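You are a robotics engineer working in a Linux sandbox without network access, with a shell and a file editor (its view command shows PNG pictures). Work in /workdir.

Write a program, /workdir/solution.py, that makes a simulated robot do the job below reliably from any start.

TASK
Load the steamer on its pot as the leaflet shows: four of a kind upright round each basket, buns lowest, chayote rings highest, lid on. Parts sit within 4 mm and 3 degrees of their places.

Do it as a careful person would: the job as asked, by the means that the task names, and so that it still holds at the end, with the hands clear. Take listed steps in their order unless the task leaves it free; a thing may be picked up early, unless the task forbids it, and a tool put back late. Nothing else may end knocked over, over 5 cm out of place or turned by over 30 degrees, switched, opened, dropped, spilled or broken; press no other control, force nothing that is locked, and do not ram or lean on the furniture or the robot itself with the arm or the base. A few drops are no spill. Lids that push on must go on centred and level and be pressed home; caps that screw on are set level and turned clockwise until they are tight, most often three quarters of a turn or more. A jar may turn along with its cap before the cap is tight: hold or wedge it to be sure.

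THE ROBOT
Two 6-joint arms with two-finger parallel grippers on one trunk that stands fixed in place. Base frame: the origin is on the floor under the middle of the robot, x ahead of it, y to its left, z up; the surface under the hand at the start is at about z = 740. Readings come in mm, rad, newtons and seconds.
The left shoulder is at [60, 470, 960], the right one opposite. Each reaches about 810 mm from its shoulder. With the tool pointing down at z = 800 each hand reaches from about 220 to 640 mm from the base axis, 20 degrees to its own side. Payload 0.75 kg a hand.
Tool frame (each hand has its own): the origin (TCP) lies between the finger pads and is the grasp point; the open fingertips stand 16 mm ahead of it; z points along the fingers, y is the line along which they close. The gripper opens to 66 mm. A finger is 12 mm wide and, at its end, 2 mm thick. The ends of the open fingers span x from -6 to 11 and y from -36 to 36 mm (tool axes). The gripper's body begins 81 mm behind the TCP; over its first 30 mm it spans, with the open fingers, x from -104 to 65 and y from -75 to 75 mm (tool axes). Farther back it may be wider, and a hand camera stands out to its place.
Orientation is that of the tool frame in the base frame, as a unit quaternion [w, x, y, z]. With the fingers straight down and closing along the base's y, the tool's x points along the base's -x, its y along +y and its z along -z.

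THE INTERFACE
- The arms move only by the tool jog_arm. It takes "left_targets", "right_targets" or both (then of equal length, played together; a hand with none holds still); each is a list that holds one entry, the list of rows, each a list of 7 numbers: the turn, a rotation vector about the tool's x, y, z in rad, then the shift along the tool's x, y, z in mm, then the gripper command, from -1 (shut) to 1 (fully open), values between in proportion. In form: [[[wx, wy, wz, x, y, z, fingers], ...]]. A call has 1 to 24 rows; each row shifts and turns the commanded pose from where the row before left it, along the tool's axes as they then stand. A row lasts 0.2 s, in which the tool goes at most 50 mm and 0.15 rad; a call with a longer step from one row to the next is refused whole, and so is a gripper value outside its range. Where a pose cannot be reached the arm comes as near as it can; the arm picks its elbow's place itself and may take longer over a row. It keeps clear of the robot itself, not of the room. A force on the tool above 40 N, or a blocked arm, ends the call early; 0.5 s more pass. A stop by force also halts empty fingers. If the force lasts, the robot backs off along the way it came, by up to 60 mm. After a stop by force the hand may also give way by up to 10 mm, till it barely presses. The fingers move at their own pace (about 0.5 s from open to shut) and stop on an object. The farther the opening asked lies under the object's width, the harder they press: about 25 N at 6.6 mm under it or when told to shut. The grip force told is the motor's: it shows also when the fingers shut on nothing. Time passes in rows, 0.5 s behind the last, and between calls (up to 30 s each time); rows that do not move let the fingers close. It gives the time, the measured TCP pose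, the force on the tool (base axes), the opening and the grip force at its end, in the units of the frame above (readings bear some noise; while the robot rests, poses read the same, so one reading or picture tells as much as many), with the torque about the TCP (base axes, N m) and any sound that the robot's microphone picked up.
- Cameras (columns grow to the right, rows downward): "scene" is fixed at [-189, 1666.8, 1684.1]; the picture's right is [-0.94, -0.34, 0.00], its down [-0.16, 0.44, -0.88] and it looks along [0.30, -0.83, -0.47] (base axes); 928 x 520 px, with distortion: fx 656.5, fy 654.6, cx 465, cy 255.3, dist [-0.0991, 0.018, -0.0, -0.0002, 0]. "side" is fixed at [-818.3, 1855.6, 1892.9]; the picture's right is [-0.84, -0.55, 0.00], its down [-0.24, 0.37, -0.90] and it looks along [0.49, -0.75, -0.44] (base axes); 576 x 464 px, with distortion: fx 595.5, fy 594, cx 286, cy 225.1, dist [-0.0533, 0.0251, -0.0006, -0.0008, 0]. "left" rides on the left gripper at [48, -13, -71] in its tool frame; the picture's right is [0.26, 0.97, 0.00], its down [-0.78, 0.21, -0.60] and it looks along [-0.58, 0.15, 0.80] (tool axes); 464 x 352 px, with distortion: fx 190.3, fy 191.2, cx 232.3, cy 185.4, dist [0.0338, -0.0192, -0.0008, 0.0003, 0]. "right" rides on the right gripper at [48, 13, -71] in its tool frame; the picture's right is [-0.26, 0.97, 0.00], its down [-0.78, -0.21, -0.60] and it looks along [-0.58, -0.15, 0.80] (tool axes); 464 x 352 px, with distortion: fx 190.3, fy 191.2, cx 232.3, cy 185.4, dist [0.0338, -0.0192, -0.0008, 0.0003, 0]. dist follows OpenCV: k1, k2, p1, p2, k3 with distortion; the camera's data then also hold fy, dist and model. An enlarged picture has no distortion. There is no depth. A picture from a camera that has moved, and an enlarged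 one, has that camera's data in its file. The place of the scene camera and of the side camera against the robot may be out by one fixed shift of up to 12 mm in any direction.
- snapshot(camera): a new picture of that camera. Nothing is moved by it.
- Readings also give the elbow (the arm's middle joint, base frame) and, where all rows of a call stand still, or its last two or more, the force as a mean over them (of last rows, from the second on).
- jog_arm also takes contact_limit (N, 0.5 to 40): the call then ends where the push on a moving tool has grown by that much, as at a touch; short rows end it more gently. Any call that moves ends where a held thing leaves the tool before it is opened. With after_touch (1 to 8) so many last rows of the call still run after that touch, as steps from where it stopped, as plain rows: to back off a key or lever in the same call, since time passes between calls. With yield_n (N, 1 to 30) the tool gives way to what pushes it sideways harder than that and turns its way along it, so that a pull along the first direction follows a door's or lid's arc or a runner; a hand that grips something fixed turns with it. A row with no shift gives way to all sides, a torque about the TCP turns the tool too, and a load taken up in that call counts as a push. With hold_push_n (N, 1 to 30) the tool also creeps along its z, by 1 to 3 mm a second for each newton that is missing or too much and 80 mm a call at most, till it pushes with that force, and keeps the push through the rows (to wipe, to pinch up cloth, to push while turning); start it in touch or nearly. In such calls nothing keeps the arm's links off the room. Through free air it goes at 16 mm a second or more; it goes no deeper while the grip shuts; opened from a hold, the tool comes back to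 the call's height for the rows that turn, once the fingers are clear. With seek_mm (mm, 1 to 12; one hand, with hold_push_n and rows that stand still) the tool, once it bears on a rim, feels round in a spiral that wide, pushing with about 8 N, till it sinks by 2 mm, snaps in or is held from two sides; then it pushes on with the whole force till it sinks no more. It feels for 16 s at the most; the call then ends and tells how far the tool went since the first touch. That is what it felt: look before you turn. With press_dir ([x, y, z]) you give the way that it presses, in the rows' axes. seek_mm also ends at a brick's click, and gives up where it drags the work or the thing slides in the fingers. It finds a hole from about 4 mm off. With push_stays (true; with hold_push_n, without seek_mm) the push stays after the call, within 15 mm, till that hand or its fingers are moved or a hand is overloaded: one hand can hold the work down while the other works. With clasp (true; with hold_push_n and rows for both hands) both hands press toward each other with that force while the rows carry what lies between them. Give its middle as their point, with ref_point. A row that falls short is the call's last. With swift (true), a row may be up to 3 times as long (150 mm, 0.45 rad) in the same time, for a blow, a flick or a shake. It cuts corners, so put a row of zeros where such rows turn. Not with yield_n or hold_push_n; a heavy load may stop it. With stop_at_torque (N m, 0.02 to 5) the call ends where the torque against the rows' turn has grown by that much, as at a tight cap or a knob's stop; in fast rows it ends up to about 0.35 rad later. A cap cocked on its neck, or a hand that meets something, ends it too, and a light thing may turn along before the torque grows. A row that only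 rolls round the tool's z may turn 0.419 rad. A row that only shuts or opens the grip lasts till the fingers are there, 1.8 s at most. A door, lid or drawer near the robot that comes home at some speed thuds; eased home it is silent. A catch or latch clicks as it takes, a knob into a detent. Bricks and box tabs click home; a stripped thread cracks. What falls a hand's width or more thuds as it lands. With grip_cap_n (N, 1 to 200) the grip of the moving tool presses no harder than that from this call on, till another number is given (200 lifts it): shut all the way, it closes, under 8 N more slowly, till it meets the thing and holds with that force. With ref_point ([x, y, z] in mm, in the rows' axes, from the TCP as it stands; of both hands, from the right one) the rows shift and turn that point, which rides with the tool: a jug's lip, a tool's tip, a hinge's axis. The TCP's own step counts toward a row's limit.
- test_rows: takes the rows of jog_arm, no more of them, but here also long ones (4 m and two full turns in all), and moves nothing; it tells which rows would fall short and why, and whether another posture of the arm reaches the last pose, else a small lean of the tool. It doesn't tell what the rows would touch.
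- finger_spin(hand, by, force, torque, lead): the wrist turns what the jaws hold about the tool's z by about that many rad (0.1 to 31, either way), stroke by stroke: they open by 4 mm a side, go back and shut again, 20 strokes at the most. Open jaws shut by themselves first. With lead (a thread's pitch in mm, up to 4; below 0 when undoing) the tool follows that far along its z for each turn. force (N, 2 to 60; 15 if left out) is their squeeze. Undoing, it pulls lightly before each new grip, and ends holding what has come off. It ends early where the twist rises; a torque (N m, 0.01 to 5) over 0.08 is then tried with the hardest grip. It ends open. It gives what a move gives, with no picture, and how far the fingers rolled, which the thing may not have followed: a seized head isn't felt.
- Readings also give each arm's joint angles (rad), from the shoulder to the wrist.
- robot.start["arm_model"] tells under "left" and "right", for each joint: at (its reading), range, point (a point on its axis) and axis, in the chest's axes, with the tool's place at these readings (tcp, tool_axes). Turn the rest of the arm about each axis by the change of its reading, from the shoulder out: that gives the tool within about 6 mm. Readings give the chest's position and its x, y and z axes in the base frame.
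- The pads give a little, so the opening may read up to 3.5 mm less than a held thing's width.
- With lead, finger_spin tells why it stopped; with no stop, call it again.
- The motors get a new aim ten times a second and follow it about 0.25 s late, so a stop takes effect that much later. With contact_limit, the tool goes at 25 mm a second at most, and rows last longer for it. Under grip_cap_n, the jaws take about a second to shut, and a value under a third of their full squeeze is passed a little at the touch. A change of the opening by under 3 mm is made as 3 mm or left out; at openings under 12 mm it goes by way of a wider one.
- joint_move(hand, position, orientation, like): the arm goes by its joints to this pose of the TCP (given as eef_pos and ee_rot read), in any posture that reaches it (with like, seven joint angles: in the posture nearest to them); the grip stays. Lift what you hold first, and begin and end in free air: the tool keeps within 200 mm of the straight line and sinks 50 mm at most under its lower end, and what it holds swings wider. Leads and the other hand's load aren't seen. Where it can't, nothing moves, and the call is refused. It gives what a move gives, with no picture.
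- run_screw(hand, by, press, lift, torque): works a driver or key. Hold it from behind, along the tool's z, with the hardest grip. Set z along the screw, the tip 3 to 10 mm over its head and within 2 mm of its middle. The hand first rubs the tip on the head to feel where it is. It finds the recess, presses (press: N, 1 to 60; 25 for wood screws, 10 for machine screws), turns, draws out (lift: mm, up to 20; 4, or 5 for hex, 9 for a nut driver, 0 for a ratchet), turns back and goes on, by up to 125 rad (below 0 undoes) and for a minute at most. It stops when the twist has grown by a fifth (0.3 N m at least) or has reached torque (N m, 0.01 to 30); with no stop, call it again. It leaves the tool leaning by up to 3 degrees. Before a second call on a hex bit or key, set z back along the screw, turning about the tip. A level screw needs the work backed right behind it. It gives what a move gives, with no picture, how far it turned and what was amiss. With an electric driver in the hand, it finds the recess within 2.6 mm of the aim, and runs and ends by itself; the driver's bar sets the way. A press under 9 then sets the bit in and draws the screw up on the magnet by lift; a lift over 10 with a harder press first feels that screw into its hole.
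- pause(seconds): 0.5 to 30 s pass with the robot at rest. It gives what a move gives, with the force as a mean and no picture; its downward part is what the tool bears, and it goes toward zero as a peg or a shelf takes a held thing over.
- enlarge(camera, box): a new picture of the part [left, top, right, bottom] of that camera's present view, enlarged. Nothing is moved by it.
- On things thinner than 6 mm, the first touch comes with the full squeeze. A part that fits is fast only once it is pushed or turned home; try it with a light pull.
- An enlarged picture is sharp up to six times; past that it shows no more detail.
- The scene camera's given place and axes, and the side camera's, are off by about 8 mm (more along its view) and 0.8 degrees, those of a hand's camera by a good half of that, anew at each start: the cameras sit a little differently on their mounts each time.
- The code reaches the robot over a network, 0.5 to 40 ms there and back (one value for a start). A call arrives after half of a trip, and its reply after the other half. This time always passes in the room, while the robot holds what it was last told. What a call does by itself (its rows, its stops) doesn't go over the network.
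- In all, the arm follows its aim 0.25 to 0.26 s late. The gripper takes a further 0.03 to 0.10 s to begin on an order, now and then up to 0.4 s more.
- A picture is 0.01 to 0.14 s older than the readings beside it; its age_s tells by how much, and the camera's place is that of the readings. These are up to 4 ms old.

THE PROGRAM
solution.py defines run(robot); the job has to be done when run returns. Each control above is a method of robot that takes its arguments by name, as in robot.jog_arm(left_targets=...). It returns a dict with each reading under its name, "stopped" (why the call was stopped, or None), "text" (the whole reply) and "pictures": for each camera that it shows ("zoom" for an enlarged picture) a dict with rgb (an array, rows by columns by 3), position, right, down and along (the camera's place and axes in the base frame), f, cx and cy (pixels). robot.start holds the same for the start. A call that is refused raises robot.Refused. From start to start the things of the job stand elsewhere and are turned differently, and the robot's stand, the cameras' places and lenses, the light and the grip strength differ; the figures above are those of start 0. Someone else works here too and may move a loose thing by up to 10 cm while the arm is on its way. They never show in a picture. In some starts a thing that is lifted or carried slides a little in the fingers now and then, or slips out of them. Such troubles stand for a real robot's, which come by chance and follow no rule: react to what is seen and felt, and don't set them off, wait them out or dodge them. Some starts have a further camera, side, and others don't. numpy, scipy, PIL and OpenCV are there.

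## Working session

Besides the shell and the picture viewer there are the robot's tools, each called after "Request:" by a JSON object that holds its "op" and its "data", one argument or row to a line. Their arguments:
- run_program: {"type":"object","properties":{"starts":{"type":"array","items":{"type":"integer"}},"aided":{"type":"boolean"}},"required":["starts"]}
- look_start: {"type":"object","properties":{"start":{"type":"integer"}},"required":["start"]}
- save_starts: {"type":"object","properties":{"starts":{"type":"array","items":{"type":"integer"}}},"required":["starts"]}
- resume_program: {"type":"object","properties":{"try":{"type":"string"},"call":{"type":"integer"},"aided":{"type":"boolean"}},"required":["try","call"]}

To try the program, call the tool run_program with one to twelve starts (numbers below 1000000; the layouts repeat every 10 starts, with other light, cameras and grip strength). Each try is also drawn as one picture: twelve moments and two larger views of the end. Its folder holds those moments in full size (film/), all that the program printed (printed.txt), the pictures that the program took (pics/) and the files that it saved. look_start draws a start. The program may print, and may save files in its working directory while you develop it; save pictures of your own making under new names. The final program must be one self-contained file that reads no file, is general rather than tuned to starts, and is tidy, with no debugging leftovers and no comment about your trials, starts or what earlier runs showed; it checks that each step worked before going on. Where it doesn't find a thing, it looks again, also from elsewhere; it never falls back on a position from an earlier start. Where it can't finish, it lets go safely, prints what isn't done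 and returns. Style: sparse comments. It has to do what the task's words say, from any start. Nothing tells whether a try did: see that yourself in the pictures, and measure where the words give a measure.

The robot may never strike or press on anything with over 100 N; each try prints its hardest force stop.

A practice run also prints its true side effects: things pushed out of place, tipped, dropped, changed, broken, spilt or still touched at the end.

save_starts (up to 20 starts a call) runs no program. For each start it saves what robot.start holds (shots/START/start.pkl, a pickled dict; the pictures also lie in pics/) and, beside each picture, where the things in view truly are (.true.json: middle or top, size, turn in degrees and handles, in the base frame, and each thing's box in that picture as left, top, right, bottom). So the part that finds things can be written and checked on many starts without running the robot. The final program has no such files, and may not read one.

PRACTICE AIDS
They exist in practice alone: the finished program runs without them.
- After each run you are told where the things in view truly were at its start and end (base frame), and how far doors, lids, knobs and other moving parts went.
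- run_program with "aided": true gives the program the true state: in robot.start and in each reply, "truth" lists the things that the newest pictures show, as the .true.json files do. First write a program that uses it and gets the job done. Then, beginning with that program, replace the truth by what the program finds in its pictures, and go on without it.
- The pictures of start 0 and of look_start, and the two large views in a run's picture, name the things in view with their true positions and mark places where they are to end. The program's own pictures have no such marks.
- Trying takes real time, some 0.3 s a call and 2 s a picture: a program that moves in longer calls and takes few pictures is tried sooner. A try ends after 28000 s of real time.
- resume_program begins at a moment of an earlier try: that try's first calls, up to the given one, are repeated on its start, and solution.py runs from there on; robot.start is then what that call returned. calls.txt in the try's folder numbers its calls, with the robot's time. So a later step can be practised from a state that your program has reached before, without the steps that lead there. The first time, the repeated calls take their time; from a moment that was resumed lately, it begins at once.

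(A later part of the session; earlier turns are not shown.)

View /workdir/v/a.png

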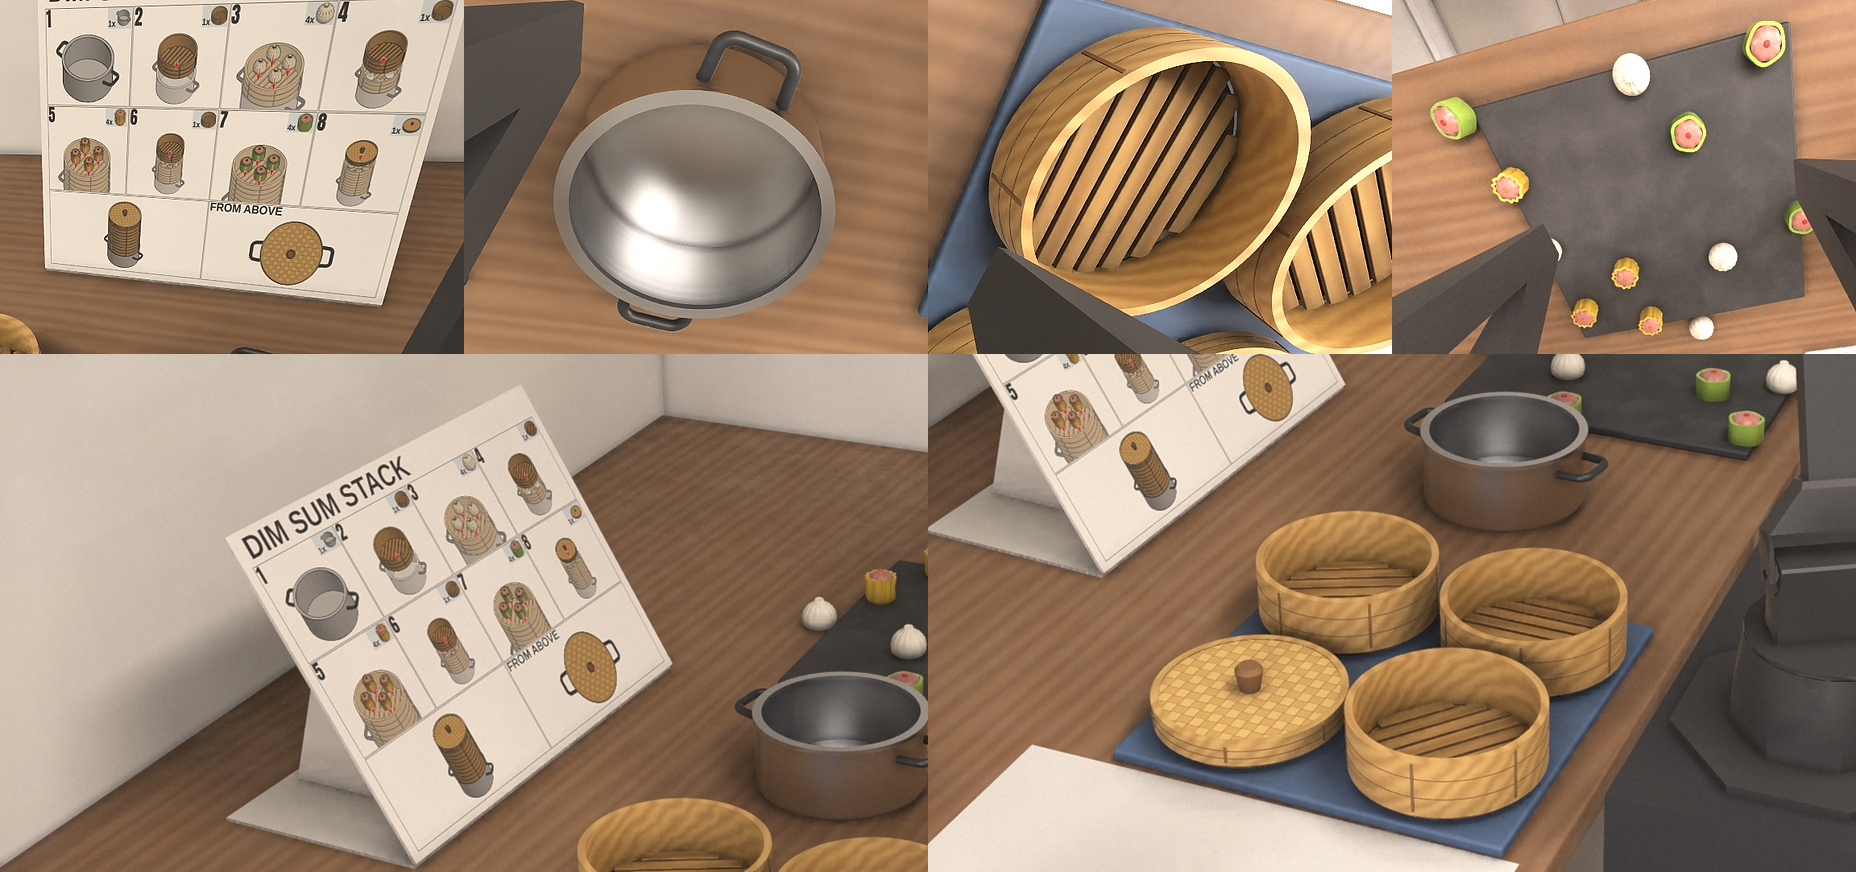

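View /workdir/runs/003_start0/film.png

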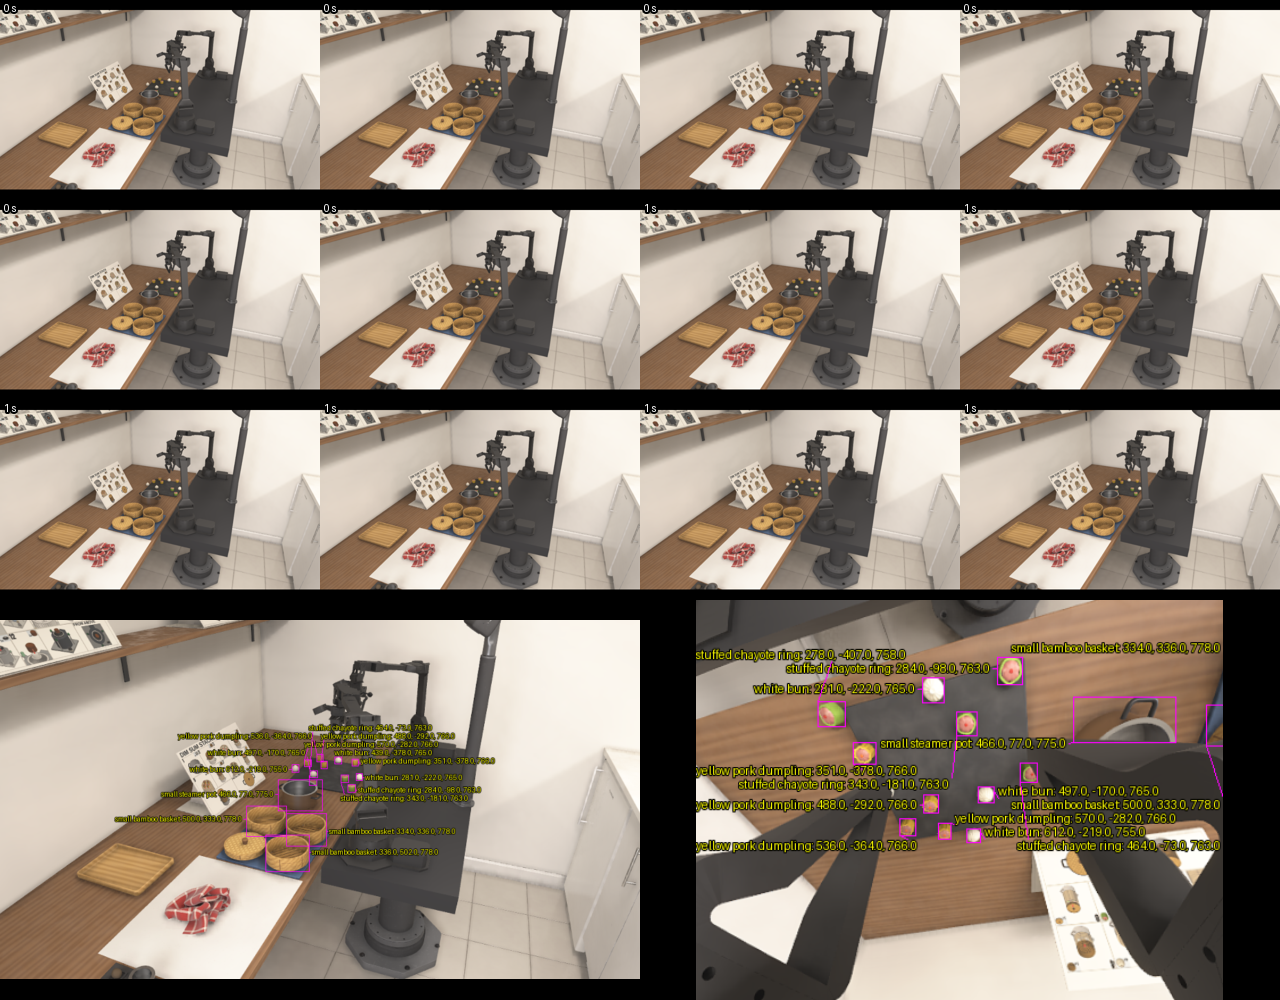

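```bash
cd /workdir; cat > solution.py <<'E'
import numpy as np
from PIL import Image
from scipy.spatial.transform import Rotation as Ro
def Rq(q): return Ro.from_quat([q[1],q[2],q[3],q[0]]).as_matrix()
def run(robot):
    def z(cam, box, name):
        r = robot.enlarge(camera=cam, box=box)
        p = r['pictures']['zoom']
        Image.fromarray(p['rgb']).save(name+'.png')
    s=robot.start
    p=np.array(s['left_eef_pos']);R=Rq(s['left_ee_rot'])
    tgt=np.array([560,130,980.])
    d=R.T@(tgt-p)
    n=10
    r=robot.jog_arm(left_targets=[[[0,0,0,*(d/n),1]]*n])
    print(r['text']); print(r['pictures'].keys())
    r=robot.jog_arm(left_targets=[[[0,-0.1,0,0,0,0,1]]*3])
    print(r['text'])
    r=robot.snapshot(camera='left')
    Image.fromarray(r['pictures']['left']['rgb']).save('full.png')
    k=0
    for y in range(0,352-87,66):
        for x in range(116,330,77):
            z('left',[x,y,x+116,y+88],f'z{k:02d}');k+=1
E
```

```text
(no output)
```

Request:
{"op": "run_program", "data": {
  "starts": [0],
  "aided": true
}}

```text
start 0: the program ran to its end; ended at 5 s after 18 calls; force stops 0; side effects: none; picture: runs/004_start0/film.png
truly, at the start (base frame, mm): small steamer pot middle [466.0, 77.0, 775.0], turned -11.0 degrees; small bamboo basket middle [334.0, 336.0, 778.0], turned -91.0 degrees; white bun middle [497.0, -170.0, 765.0], turned -8.0 degrees; white bun middle [281.0, -222.0, 765.0], turned 173.0 degrees; white bun middle [612.0, -219.0, 755.0], turned 43.0 degrees; white bun middle [439.0, -378.0, 765.0], turned 111.0 degrees; small bamboo basket middle [500.0, 333.0, 778.0], turned -66.0 degrees; yellow pork dumpling middle [570.0, -282.0, 766.0], turned 102.0 degrees; yellow pork dumpling middle [488.0,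 -292.0, 766.0], turned 87.0 degrees; yellow pork dumpling middle [351.0, -378.0, 766.0], turned 96.0 degrees; yellow pork dumpling middle [536.0, -364.0, 766.0], turned -62.0 degrees; small bamboo basket middle [336.0, 502.0, 778.0], turned -41.0 degrees; stuffed chayote ring middle [464.0, -73.0, 763.0], turned 30.0 degrees; stuffed chayote ring middle [284.0, -98.0, 763.0], turned -69.0 degrees; stuffed chayote ring middle [343.0, -181.0, 763.0], turned -39.0 degrees; stuffed chayote ring middle [278.0, -407.0, 758.0], turned 35.0 degrees
truly, at the end (base frame, mm): small steamer pot middle [466.0, 77.0, 775.0], turned -11.0 degrees; small bamboo basket middle [334.0, 336.0, 778.0], turned -91.0 degrees; white bun middle [497.0, -170.0, 765.0], turned -8.0 degrees; white bun middle [281.0, -222.0, 765.0], turned 173.0 degrees; white bun middle [612.0, -219.0, 755.0], turned 43.0 degrees; white bun middle [439.0, -378.0, 765.0], turned 111.0 degrees; small bamboo basket middle [500.0, 333.0, 778.0], turned -66.0 degrees; yellow pork dumpling middle [570.0, -282.0, 766.0], turned 102.0 degrees; yellow pork dumpling middle [488.0, -292.0, 766.0], turned 87.0 degrees; yellow pork dumpling middle [351.0, -378.0, 766.0], turned 96.0 degrees; yellow pork dumpling middle [536.0, -364.0, 766.0], turned -62.0 degrees; small bamboo basket middle [336.0, 502.0, 778.0], turned -41.0 degrees; stuffed chayote ring middle [464.0, -73.0, 763.0], turned 30.0 degrees; stuffed chayote ring middle [284.0, -98.0, 763.0], turned -69.0 degrees; stuffed chayote ring middle [343.0, -181.0, 763.0], turned -39.0 degrees; stuffed chayote ring middle [278.0, -407.0, 758.0], turned 35.0 degrees
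t: 2.3
left_eef_pos: [480.9, 115.2, 1002.4]
left_ee_rot: [-0.009, -0.001, 1.0, 0.007]
left_ft_force: [-1.9, 1.3, 0.9]
left_torque: [-0.04, 0.01, 0.02]
left_gripper_width: 65.9
left_gripper_force: 0.0
left_joint angles: [0.7, 0.942, 0.0, 0.239, 0.002, 1.983, 0.7]
left_elbow: [271.8, 291.0, 1088.0]
left hand out of reach, approached as far as the arm can: row 8 (row 8: the arm is stretched; short by 26.0 mm and 0.0 rad)
right_eef_pos: [298.7, -189.5, 1091.0]
right_ee_rot: [-0.005, -0.002, 1.0, -0.008]
right_ft_force: [0.1, 0.5, -0.5]
right_torque: [0.03, -0.03, 0.04]
right_gripper_width: 65.9
right_gripper_force: 0.1
right_joint angles: [0.866, 0.049, 0.0, 1.408, -0.002, 1.703, 0.862]
right_elbow: [107.9, -413.8, 1257.0]
left joints allow a turn about the tool's z of: [3.665, -2.269]
chest position: [0.0, 0.1, 960.0]
chest axes: [[1.0, 0.0, 0.0], [0.0, 1.0, 0.0], [0.0, 0.0, 1.0]]
dict_keys([])
t: 3.6
left_eef_pos: [482.1, 113.8, 994.1]
left_ee_rot: [0.134, 0.004, 0.991, 0.009]
left_ft_force: [6.7, -6.5, 2.0]
left_torque: [0.02, 0.03, -0.03]
left_gripper_width: 65.9
left_gripper_force: 0.0
left_joint angles: [0.773, 0.585, 0.0, 0.955, -0.201, 1.422, 0.777]
left_elbow: [213.8, 319.9, 1177.2]
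right_eef_pos: [298.7, -189.5, 1091.0]
right_ee_rot: [-0.005, -0.002, 1.0, -0.008]
right_ft_force: [-0.6, -0.7, -0.2]
right_torque: [0.05, -0.05, -0.02]
right_gripper_width: 65.9
right_gripper_force: 0.0
right_joint angles: [0.866, 0.049, 0.0, 1.408, -0.002, 1.703, 0.862]
right_elbow: [107.9, -413.8, 1257.0]
left joints allow a turn about the tool's z of: [3.84, -2.269]
chest position: [0.0, 0.1, 960.0]
chest axes: [[1.0, 0.0, 0.0], [0.0, 1.0, 0.0], [0.0, 0.0, 1.0]]
```

```bash
cd /workdir; python3 -c "
from PIL import Image
d='runs/004_start0/'
Image.open(d+'full.png').rotate(180).resize((928,704)).save('v/a.png')
W=Image.new('RGB',(464*3,354*5))
for k in range(15):
    W.paste(Image.open(d+f'z{k:02d}.png'),((k%3)*464,(k//3)*354))
W.rotate(180).save('v/b.png')"
```

```text
(no output)
```

View /workdir/v/a.png

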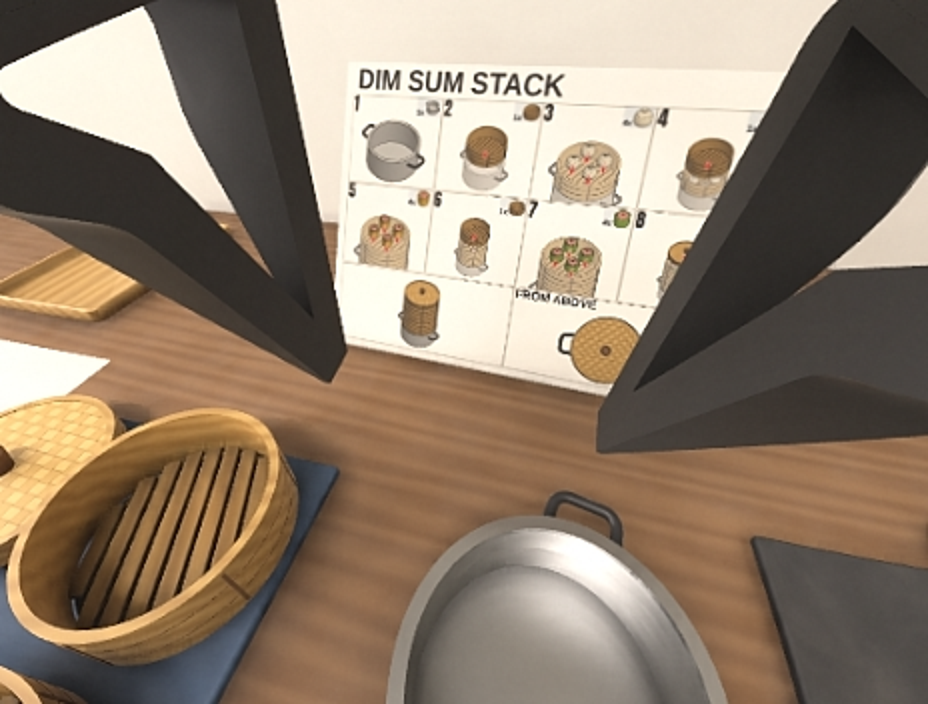

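View /workdir/v/b.png

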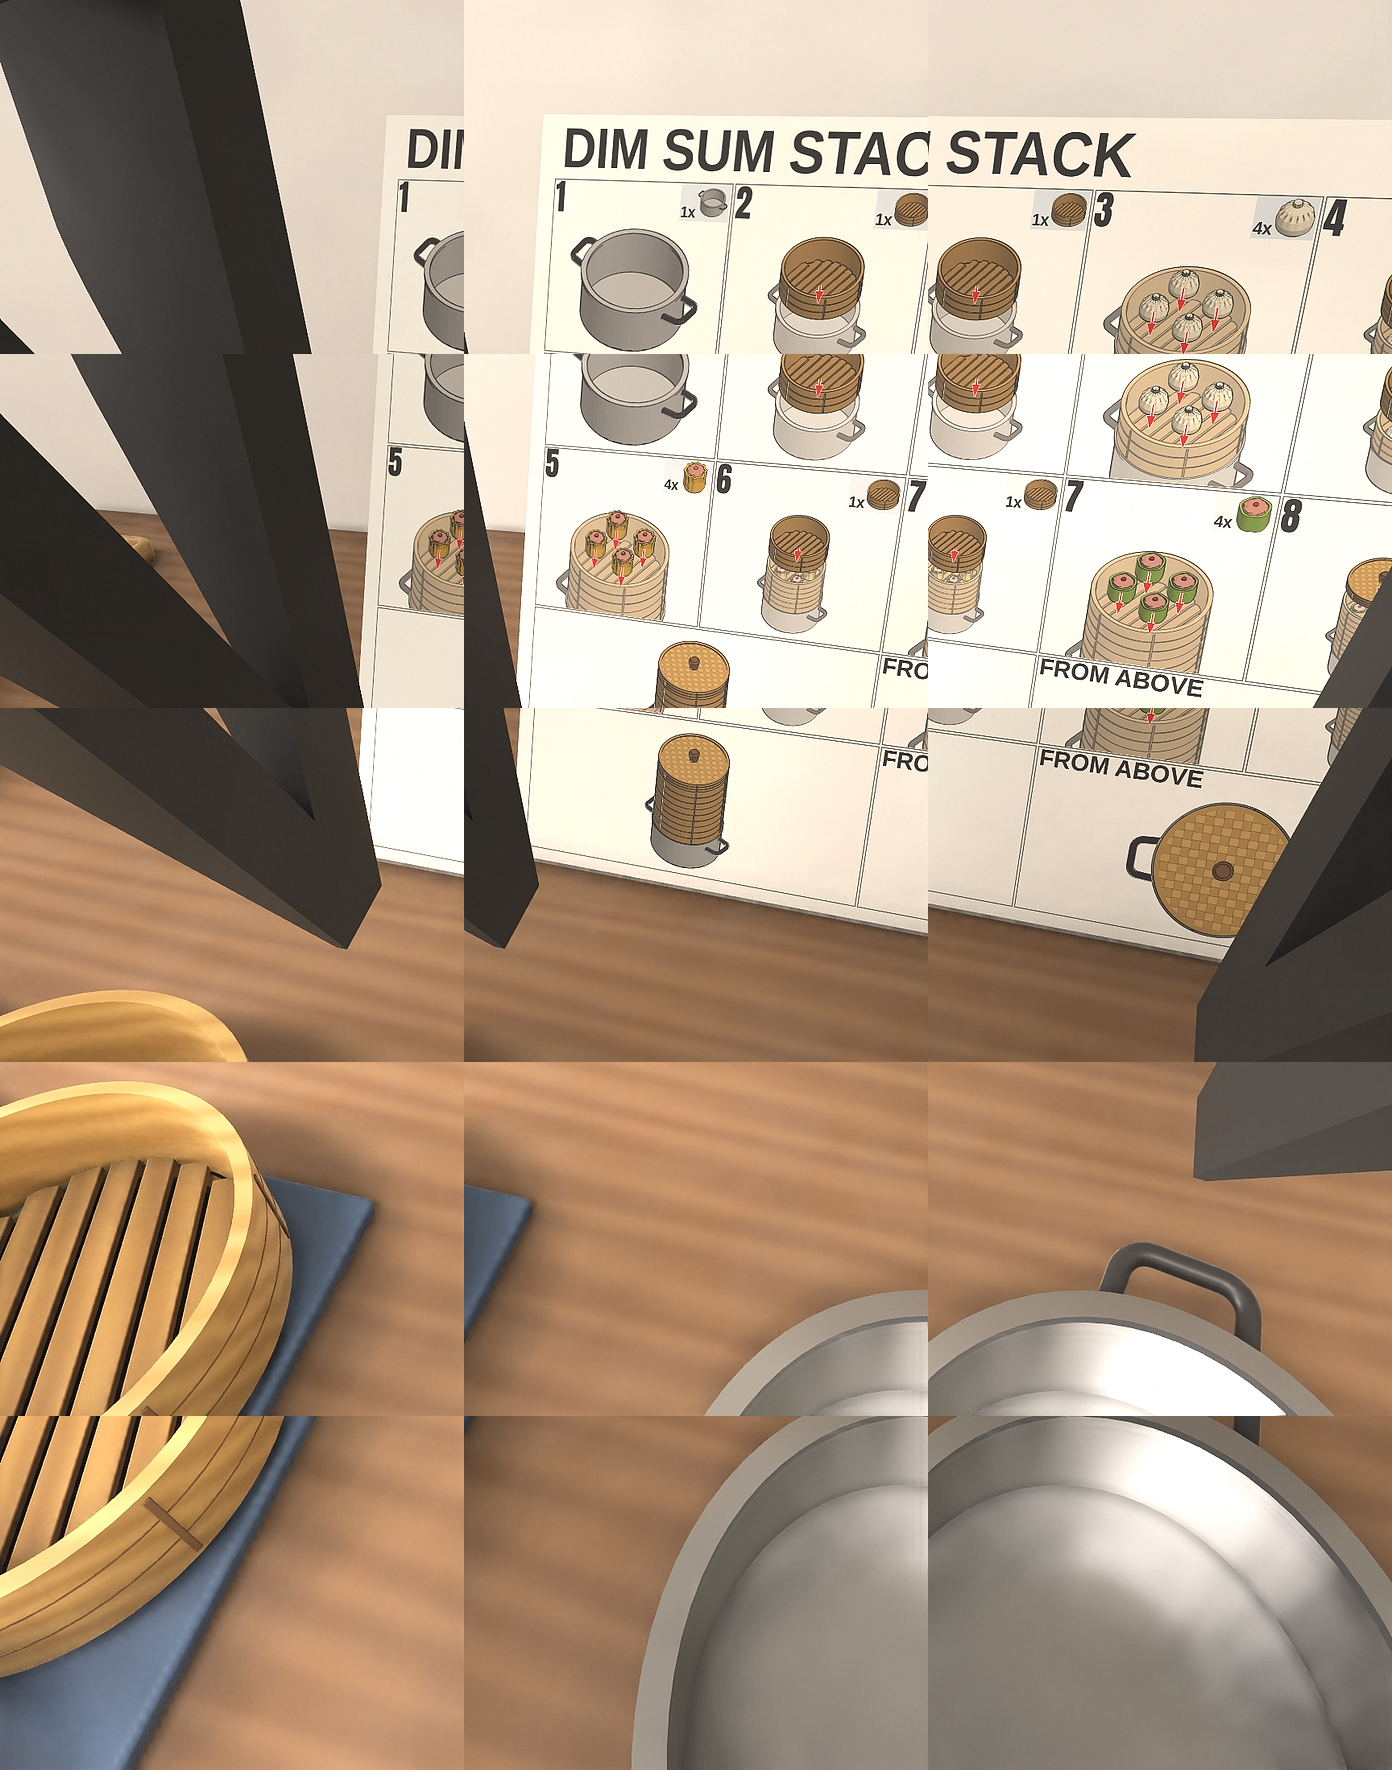

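```bash
cd /workdir; cat > solution.py <<'E'
import numpy as np, pickle
from PIL import Image
from scipy.spatial.transform import Rotation as Ro
def Rq(q): return Ro.from_quat([q[1],q[2],q[3],q[0]]).as_matrix()
def run(robot):
    pics=[]
    def z(cam, box, name):
        r = robot.enlarge(camera=cam, box=box)
        p = r['pictures']['zoom']; pics.append(p)
    s=robot.start
    p=np.array(s['left_eef_pos']);R=Rq(s['left_ee_rot'])
    Rt=Ro.from_euler('y',-0.45).as_matrix()@np.diag([-1.,1,-1])
    q=Ro.from_matrix(Rt).as_quat(); q=[q[3],*q[:3]]
    r=robot.joint_move(hand='left',position=[590,95,930],orientation=q)
    print(r['text'])
    robot.pause(seconds=1)
    r=robot.snapshot(camera='left')
    pics.append(r['pictures']['left'])
    Image.fromarray(r['pictures']['left']['rgb']).save('full.png')
    k=0
    for y in range(140,352-57,50):
        for x in range(90,330,66):
            z('left',[x,y,x+77,y+58],f'z{k:02d}');k+=1
    pickle.dump(pics,open('pics.pkl','wb'))
E
```

```text
(no output)
```

Request:
{"op": "run_program", "data": {
  "starts": [0]
}}

```text
start 0: the program ran to its end; ended at 4 s after 19 calls; force stops 0; side effects: none; picture: runs/005_start0/film.png
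truly, at the start (base frame, mm): small steamer pot middle [466.0, 77.0, 775.0], turned -11.0 degrees; small bamboo basket middle [334.0, 336.0, 778.0], turned -91.0 degrees; white bun middle [497.0, -170.0, 765.0], turned -8.0 degrees; white bun middle [281.0, -222.0, 765.0], turned 173.0 degrees; white bun middle [612.0, -219.0, 755.0], turned 43.0 degrees; white bun middle [439.0, -378.0, 765.0], turned 111.0 degrees; small bamboo basket middle [500.0, 333.0, 778.0], turned -66.0 degrees; yellow pork dumpling middle [570.0, -282.0, 766.0], turned 102.0 degrees; yellow pork dumpling middle [488.0, -292.0, 766.0], turned 87.0 degrees; yellow pork dumpling middle [351.0, -378.0, 766.0], turned 96.0 degrees; yellow pork dumpling middle [536.0, -364.0, 766.0], turned -62.0 degrees; small bamboo basket middle [336.0, 502.0, 778.0], turned -41.0 degrees; stuffed chayote ring middle [464.0, -73.0, 763.0], turned 30.0 degrees; stuffed chayote ring middle [284.0, -98.0, 763.0], turned -69.0 degrees; stuffed chayote ring middle [343.0, -181.0, 763.0], turned -39.0 degrees; stuffed chayote ring middle [278.0, -407.0, 758.0], turned 35.0 degrees
truly, at the end (base frame, mm): small steamer pot middle [466.0, 77.0, 775.0], turned -11.0 degrees; small bamboo basket middle [334.0, 336.0, 778.0], turned -91.0 degrees; white bun middle [497.0, -170.0, 765.0], turned -8.0 degrees; white bun middle [281.0, -222.0, 765.0], turned 173.0 degrees; white bun middle [612.0, -219.0, 755.0], turned 43.0 degrees; white bun middle [439.0, -378.0, 765.0], turned 111.0 degrees; small bamboo basket middle [500.0, 333.0, 778.0], turned -66.0 degrees; yellow pork dumpling middle [570.0, -282.0, 766.0], turned 102.0 degrees; yellow pork dumpling middle [488.0, -292.0, 766.0], turned 87.0 degrees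; yellow pork dumpling middle [351.0, -378.0, 766.0], turned 96.0 degrees; yellow pork dumpling middle [536.0, -364.0, 766.0], turned -62.0 degrees; small bamboo basket middle [336.0, 502.0, 778.0], turned -41.0 degrees; stuffed chayote ring middle [464.0, -73.0, 763.0], turned 30.0 degrees; stuffed chayote ring middle [284.0, -98.0, 763.0], turned -69.0 degrees; stuffed chayote ring middle [343.0, -181.0, 763.0], turned -39.0 degrees; stuffed chayote ring middle [278.0, -407.0, 758.0], turned 35.0 degrees
t: 1.5
left_eef_pos: [586.4, 100.2, 912.3]
left_ee_rot: [0.204, -0.002, 0.979, 0.012]
left_ft_force: [-8.3, 6.5, -0.3]
left_torque: [-0.01, 0.09, 0.06]
left_gripper_width: 65.9
left_gripper_force: 0.0
left_joint angles: [0.698, 0.993, 0.0, 0.508, -0.284, 1.344, 0.723]
left_elbow: [277.8, 288.0, 1074.0]
right_eef_pos: [298.8, -189.5, 1091.0]
right_ee_rot: [-0.005, -0.002, 1.0, -0.008]
right_ft_force: [0.0, 0.5, -0.6]
right_torque: [0.03, -0.03, 0.04]
right_gripper_width: 65.9
right_gripper_force: 0.1
right_joint angles: [0.866, 0.049, 0.0, 1.408, -0.002, 1.703, 0.862]
right_elbow: [107.9, -413.8, 1257.0]
chest position: [0.0, 0.1, 960.0]
chest axes: [[1.0, 0.0, 0.0], [0.0, 1.0, 0.0], [0.0, 0.0, 1.0]]
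```

```bash
cd /workdir; cat > mosaic.py <<'E'
import pickle,numpy as np,cv2
pics=pickle.load(open('runs/005_start0/pics.pkl','rb'))
f=1150.;W,H=2000,1500;cx,cy=1000,300
acc=np.zeros((H,W,3));wt=np.zeros((H,W,1))
P0=pics[1]
B0=np.array([P0['right'],P0['down'],P0['along']])
K0=np.array([[f,0,cx],[0,f,cy],[0,0,1]])
for p in pics[1:]:
    K=np.array([[p['f'],0,p['cx']],[0,p['f'],p['cy']],[0,0,1]])
    B=np.array([p['right'],p['down'],p['along']])
    Hm=K0@B0@np.linalg.inv(B)@np.linalg.inv(K)
    im=cv2.warpPerspective(p['rgb'],Hm,(W,H),flags=cv2.INTER_CUBIC).astype(float)
    m=np.zeros(p['rgb'].shape[:2],np.uint8);m[3:-3,3:-3]=1
    w=cv2.warpPerspective(cv2.distanceTransform(m,cv2.DIST_L2,3)**2,Hm,(W,H))[...,None]
    acc+=im*w;wt+=w
o=(acc/(wt+1e-9)).clip(0,255).astype(np.uint8)[::-1,::-1]
cv2.imwrite('v/mosaic.png',o[...,::-1])
E
python3 mosaic.py
```

```text
(no output)
```

View /workdir/v/mosaic.png

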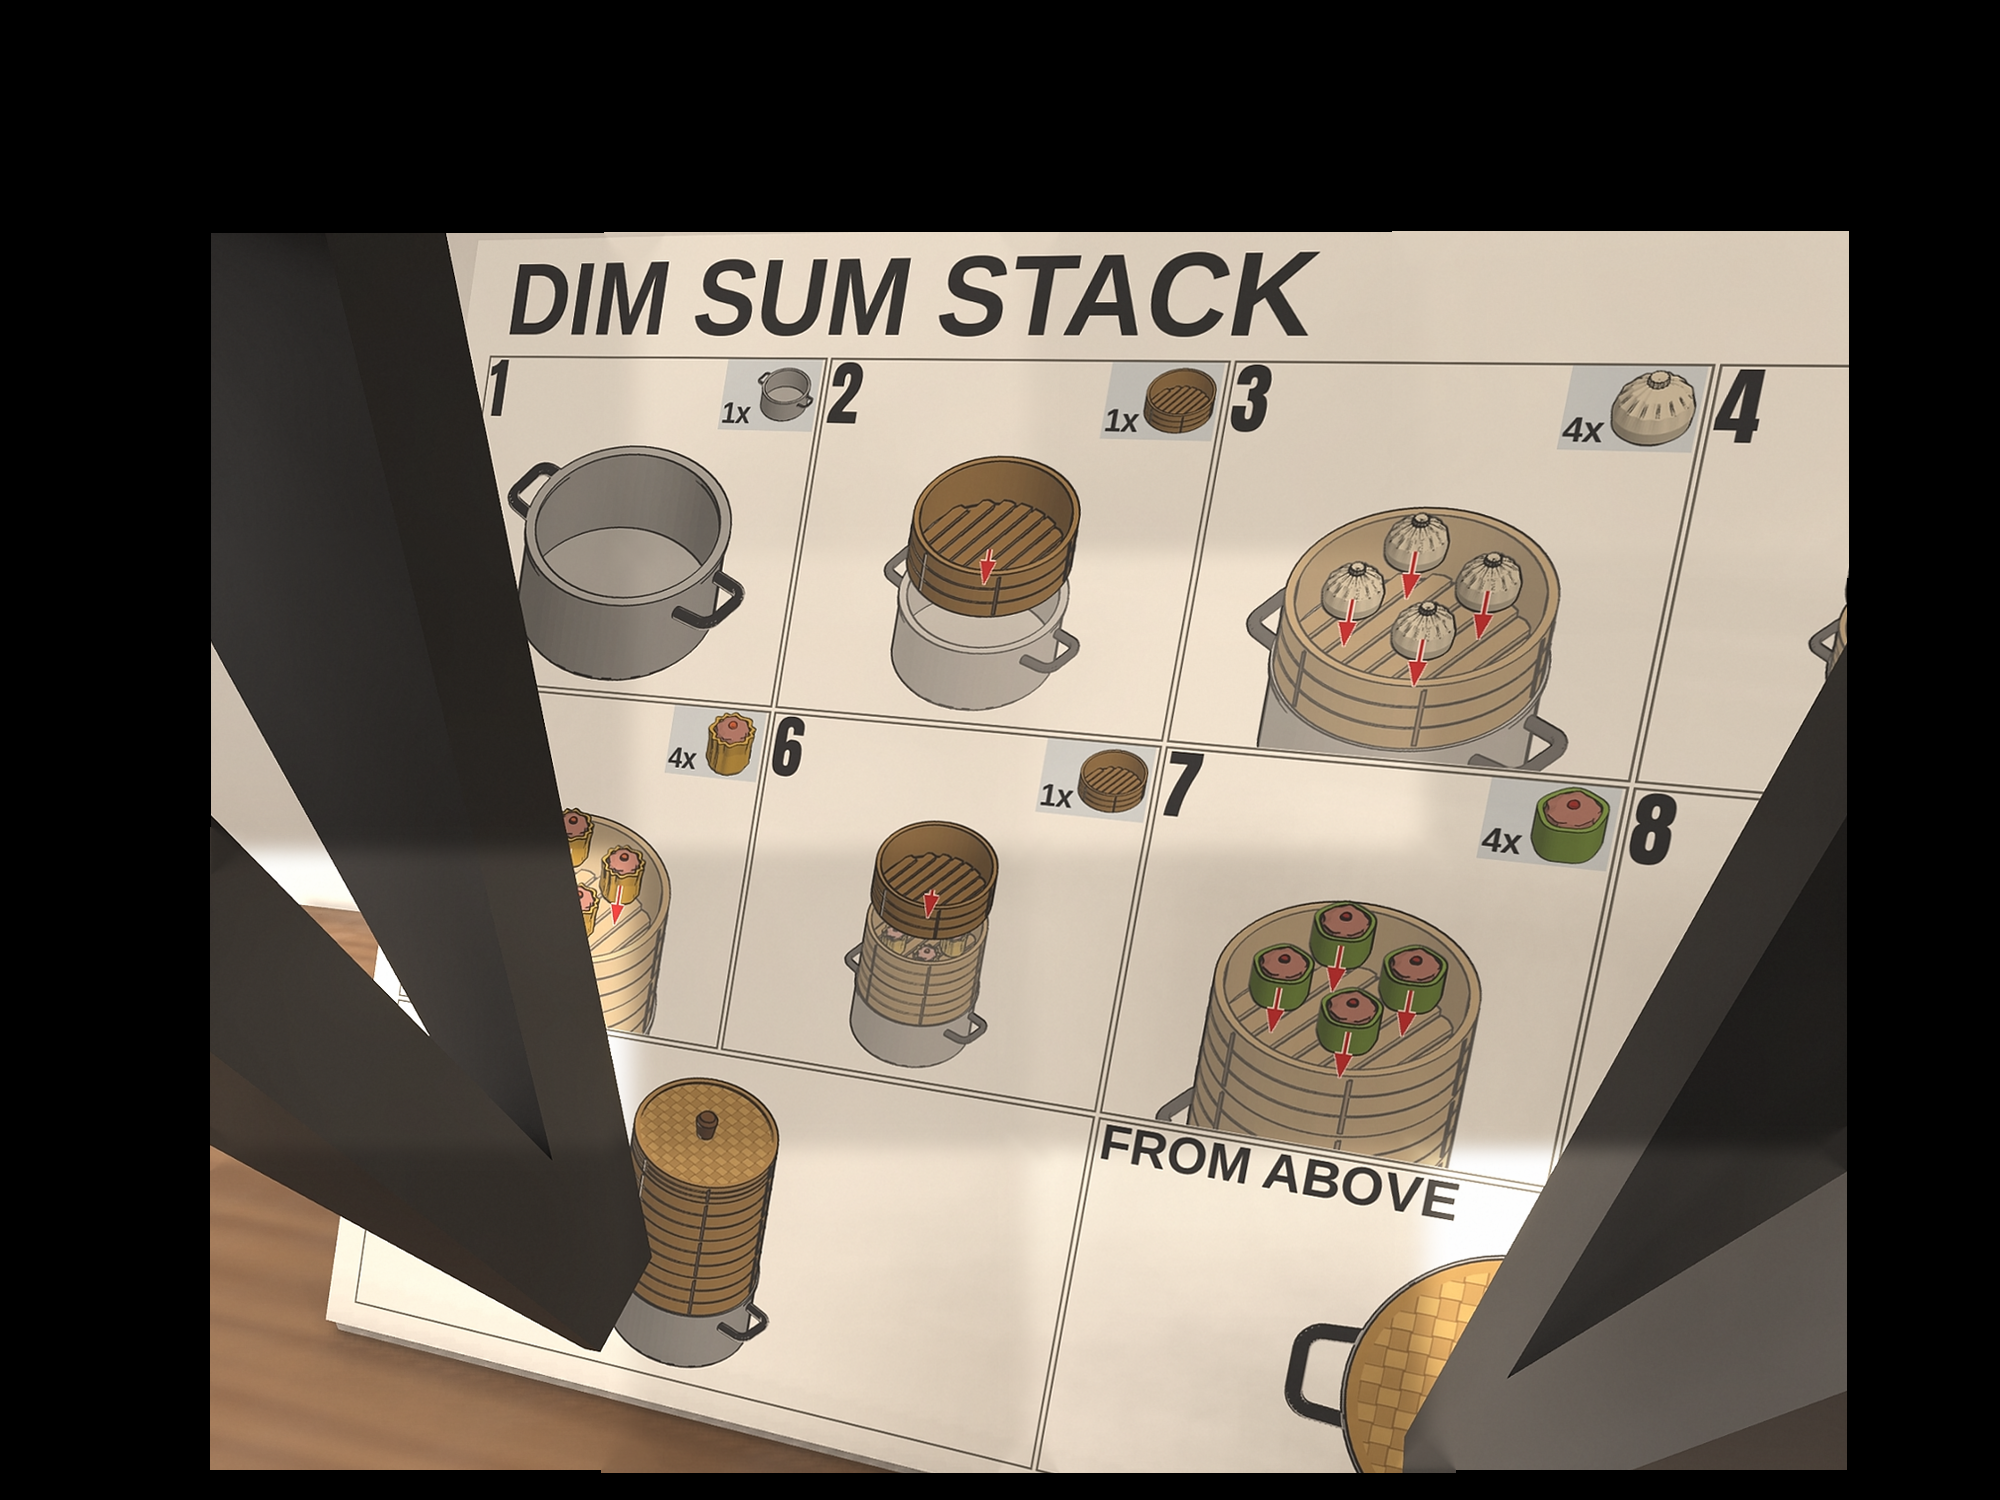

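```bash
cd /workdir; cat > rect.py <<'E'
import numpy as np,cv2
im=cv2.imread('v/mosaic.png')
src=np.float32([(832,359),(1716,365),(1548,1186),(722,1047)])
dst=np.float32([(0,0),(1800,0),(1800,1800),(0,1800)])
H=cv2.getPerspectiveTransform(src,dst)
o=cv2.warpPerspective(im,H,(1800,1800),flags=cv2.INTER_CUBIC)
cv2.imwrite('v/rect.png',o)
a=np.hstack([o[150:900,900:1800],o[1050:1800,900:1800]])
cv2.imwrite('v/a.png',a)
E
python3 rect.py
```

```text
(no output)
```

View /workdir/v/a.png

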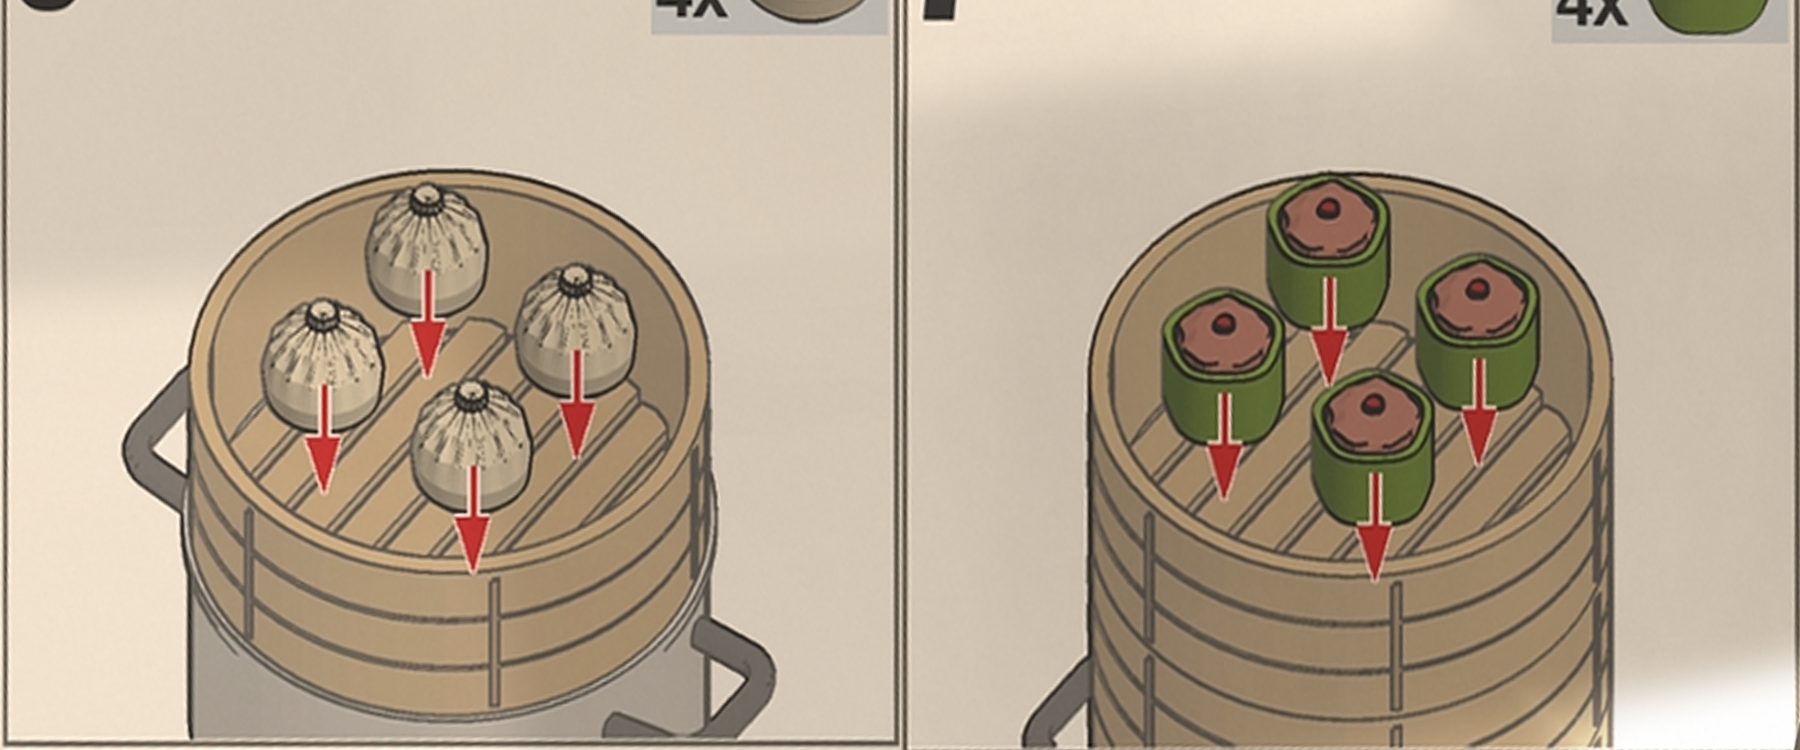

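```bash
cd /workdir; mkdir -p dev; cat > dev/base0.py <<'E'
import numpy as np, pickle, cv2, time
from scipy.spatial.transform import Rotation as Ro
np.set_printoptions(precision=2,suppress=True,linewidth=200)
def Rq(q): return Ro.from_quat([q[1],q[2],q[3],q[0]]).as_matrix()
def qR(R):
    q=Ro.from_matrix(R).as_quat(); return [float(q[3]),float(q[0]),float(q[1]),float(q[2])]
def rv(v): return Ro.from_rotvec(v).as_matrix()
def logR(R): return Ro.from_matrix(R).as_rotvec()
def Rz(a): return rv([0,0,a])
def Ry(a): return rv([0,a,0])
def Rx(a): return rv([a,0,0])
DOWN=np.diag([-1.,1,-1])
def tool(yaw,lean=0.): return Rz(yaw)@Ry(-lean)@DOWN
SH={'left':np.array([60,470,960.]),'right':np.array([60,-470,960.])}
def azim(h,p): return np.arctan2(p[1]-SH[h][1],p[0]-SH[h][0])
def pose(r,h): return np.array(r[h+'_eef_pos']),Rq(r[h+'_ee_rot'])
E
cat dev/base0.py > solution.py; cat >> solution.py <<'E'
def run(robot):
    h='left'
    def show(tag,r):
        p,R=pose(r,h)
        print(tag,r['t'],p,np.degrees(logR(R0.T@R)),np.array(r[h+'_ft_force']),np.array(r[h+'_joint angles'])*1000,r['stopped'],r[h+'_gripper_width'])
    def jog(rows,**k): return robot.jog_arm(**{h+'_targets':[[list(map(float,x)) for x in rows]]},**k)
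    tg=np.array([450,120,900.]);R0=tool(azim(h,tg))
    t0=time.time()
    r=robot.joint_move(hand=h,position=list(tg),orientation=qR(R0));show('jm',r)
    for i in range(2): show('pause',robot.pause(seconds=1))
    for i in range(3): show('zero',jog([[0,0,0,0,0,0,1]]))
    for ax in (2,0,1):
        for sg in (-1,1):
            for i in range(8):
                v=[0,0,0,0,0,0,1];v[3+ax]=sg*2
                show(f'ax{ax} {sg*2}',jog([v]))
    show('pause',robot.pause(seconds=1))
    for sg in (1,-1,1,-1):
        show(f'z {sg*40}',jog([[0,0,0,0,0,sg*10,1]]*4))
        show('pause',robot.pause(seconds=1))
    for g in (0.5,0,-0.5,-0.8,-1,0.2,0.25,0.3,0.4):
        show(f'g {g}',jog([[0,0,0,0,0,0,g]]))
    print(time.time()-t0)
E
```

```text
(no output)
```

Request:
{"op": "run_program", "data": {
  "starts": [0]
}}

```text
start 0: the program ran to its end; ended at 64 s after 72 calls; force stops 0; side effects: none; picture: runs/006_start0/film.png
truly, at the start (base frame, mm): small steamer pot middle [466.0, 77.0, 775.0], turned -11.0 degrees; small bamboo basket middle [334.0, 336.0, 778.0], turned -91.0 degrees; white bun middle [497.0, -170.0, 765.0], turned -8.0 degrees; white bun middle [281.0, -222.0, 765.0], turned 173.0 degrees; white bun middle [612.0, -219.0, 755.0], turned 43.0 degrees; white bun middle [439.0, -378.0, 765.0], turned 111.0 degrees; small bamboo basket middle [500.0, 333.0, 778.0], turned -66.0 degrees; yellow pork dumpling middle [570.0, -282.0, 766.0], turned 102.0 degrees; yellow pork dumpling middle [488.0, -292.0, 766.0], turned 87.0 degrees; yellow pork dumpling middle [351.0, -378.0, 766.0], turned 96.0 degrees; yellow pork dumpling middle [536.0, -364.0, 766.0], turned -62.0 degrees; small bamboo basket middle [336.0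, 502.0, 778.0], turned -41.0 degrees; stuffed chayote ring middle [464.0, -73.0, 763.0], turned 30.0 degrees; stuffed chayote ring middle [284.0, -98.0, 763.0], turned -69.0 degrees; stuffed chayote ring middle [343.0, -181.0, 763.0], turned -39.0 degrees; stuffed chayote ring middle [278.0, -407.0, 758.0], turned 35.0 degrees
truly, at the end (base frame, mm): small steamer pot middle [466.0, 77.0, 775.0], turned -11.0 degrees; small bamboo basket middle [334.0, 336.0, 778.0], turned -91.0 degrees; white bun middle [497.0, -170.0, 765.0], turned -8.0 degrees; white bun middle [281.0, -222.0, 765.0], turned 173.0 degrees; white bun middle [612.0, -219.0, 755.0], turned 43.0 degrees; white bun middle [439.0, -378.0, 765.0], turned 111.0 degrees; small bamboo basket middle [500.0, 333.0, 778.0], turned -66.0 degrees; yellow pork dumpling middle [570.0, -282.0, 766.0], turned 102.0 degrees; yellow pork dumpling middle [488.0, -292.0, 766.0], turned 87.0 degrees; yellow pork dumpling middle [351.0, -378.0, 766.0], turned 96.0 degrees; yellow pork dumpling middle [536.0, -364.0, 766.0], turned -62.0 degrees; small bamboo basket middle [336.0, 502.0, 778.0], turned -41.0 degrees; stuffed chayote ring middle [464.0, -73.0, 763.0], turned 30.0 degrees; stuffed chayote ring middle [284.0, -98.0, 763.0], turned -69.0 degrees; stuffed chayote ring middle [343.0, -181.0, 763.0], turned -39.0 degrees; stuffed chayote ring middle [278.0, -407.0, 758.0], turned 35.0 degrees
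9] [ 3.9 -4.8 -0.3] [ 745.  691.    0. 1126.    0. 1363.   10.] None 65.9
ax1 2 41.7 [443.6 118.6 880.1] [0.03 2.32 0.08] [ 3.9 -3.8 -0.5] [ 742.  691.    0. 1127.    0. 1363.    7.] None 65.9
ax1 2 42.5 [445.4 120.9 879.9] [0.03 2.32 0.08] [ 1.2 -2.7 -2.2] [ 737.  691.    0. 1127.    0. 1363.    2.] None 65.9
pause 44.0 [445.4 121.  879.9] [0.03 2.32 0.08] [ 2.3 -2.2 -1.3] [ 737.  691.    0. 1127.    0. 1363.    2.] None 65.9
z 40 45.3 [446.6 119.8 855.8] [-0.01  0.62  0.19] [ 1.9 -1.3  1.7] [ 737.  703.    0. 1190.    0. 1260.    2.] None 65.9
pause 46.9 [446.7 119.8 855.7] [-0.01  0.62  0.19] [ 1.1 -1.3  2.2] [ 737.  703.    0. 1190.    0. 1260.    2.] None 65.9
z -40 48.2 [442.7 123.2 875.1] [0.02 2.94 0.08] [ 0.9 -0.9 -2.9] [ 737.  693.    0. 1141.    0. 1360.    2.] None 65.9
pause 49.7 [442.6 123.3 875.1] [0.02 2.94 0.08] [-1.1 -0.8 -2. ] [ 737.  693.    0. 1141.    0. 1360.    2.] None 65.9
z 40 51.1 [447.3 119.2 855.5] [-0.01  0.62  0.19] [ 0.7 -0.3  2.4] [ 737.  707.    0. 1183.    0. 1264.    2.] None 65.9
pause 52.6 [447.3 119.2 855.2] [-0.01  0.62  0.19] [ 0.2 -1.6  1.6] [ 737.  707.    0. 1183.    0. 1264.    2.] None 65.9
z -40 53.9 [443.4 123.7 876.5] [0.02 2.94 0.08] [-1.   0.  -2.6] [ 735.  691.    0. 1141.    0. 1363.    0.] None 65.9
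pause 55.5 [443.3 123.8 876.6] [0.02 2.94 0.08] [-0.8 -0.3 -1.6] [ 735.  691.    0. 1141.    0. 1363.    0.] None 65.9
g 0.5 56.4 [444.7 123.  879.9] [-0.13  2.87  0.08] [-0.7  0.7 -1.9] [ 735.  691.    0. 1129.   -2. 1370.    0.] None 50.0
g 0 57.4 [444.3 122.6 879.9] [0.09 2.79 0.19] [ 0.1 -0.8 -1.2] [ 735.  691.    0. 1129.    2. 1370.   -2.] None 33.1
g -0.5 58.3 [445.1 121.9 879.6] [-0.04  2.47  0.19] [ 4.  -3.8 -1. ] [ 735.  691.    0. 1129.    0. 1365.   -2.] None 16.9
g -0.8 59.2 [444.5 122.9 879.8] [-0.02  2.83  0.19] [-0.7  0.5 -2.3] [ 735.  691.    0. 1129.    0. 1370.   -2.] None 6.1
g -1 60.0 [445.4 122.3 880. ] [-0.14  2.51  0.19] [ 3.8 -4.1 -0.9] [ 735.  691.    0. 1129.   -2. 1365.   -2.] None 0.0
g 0.2 60.9 [444.5 123.2 879.7] [-0.02  2.83  0.19] [-1.3  0.4 -1.2] [ 735.  691.    0. 1129.   -2. 1372.   -2.] None 40.1
g 0.25 61.7 [444.5 123.2 879.7] [-0.02  2.83  0.19] [-1.2  0.1 -2.3] [ 735.  691.    0. 1129.   -2. 1372.   -2.] None 40.1
g 0.3 62.4 [444.3 122.7 880.1] [0.05 2.68 0.29] [-0.5 -0.4 -2.8] [ 735.  689.    0. 1127.    2. 1372.   -3.] None 42.9
g 0.4 63.7 [445.7 121.9 880.1] [-0.04  2.47  0.19] [ 4.  -3.4 -0.6] [ 735.  691.    0. 1127.    0. 1367.   -2.] None 46.0
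42.9576632976532
```

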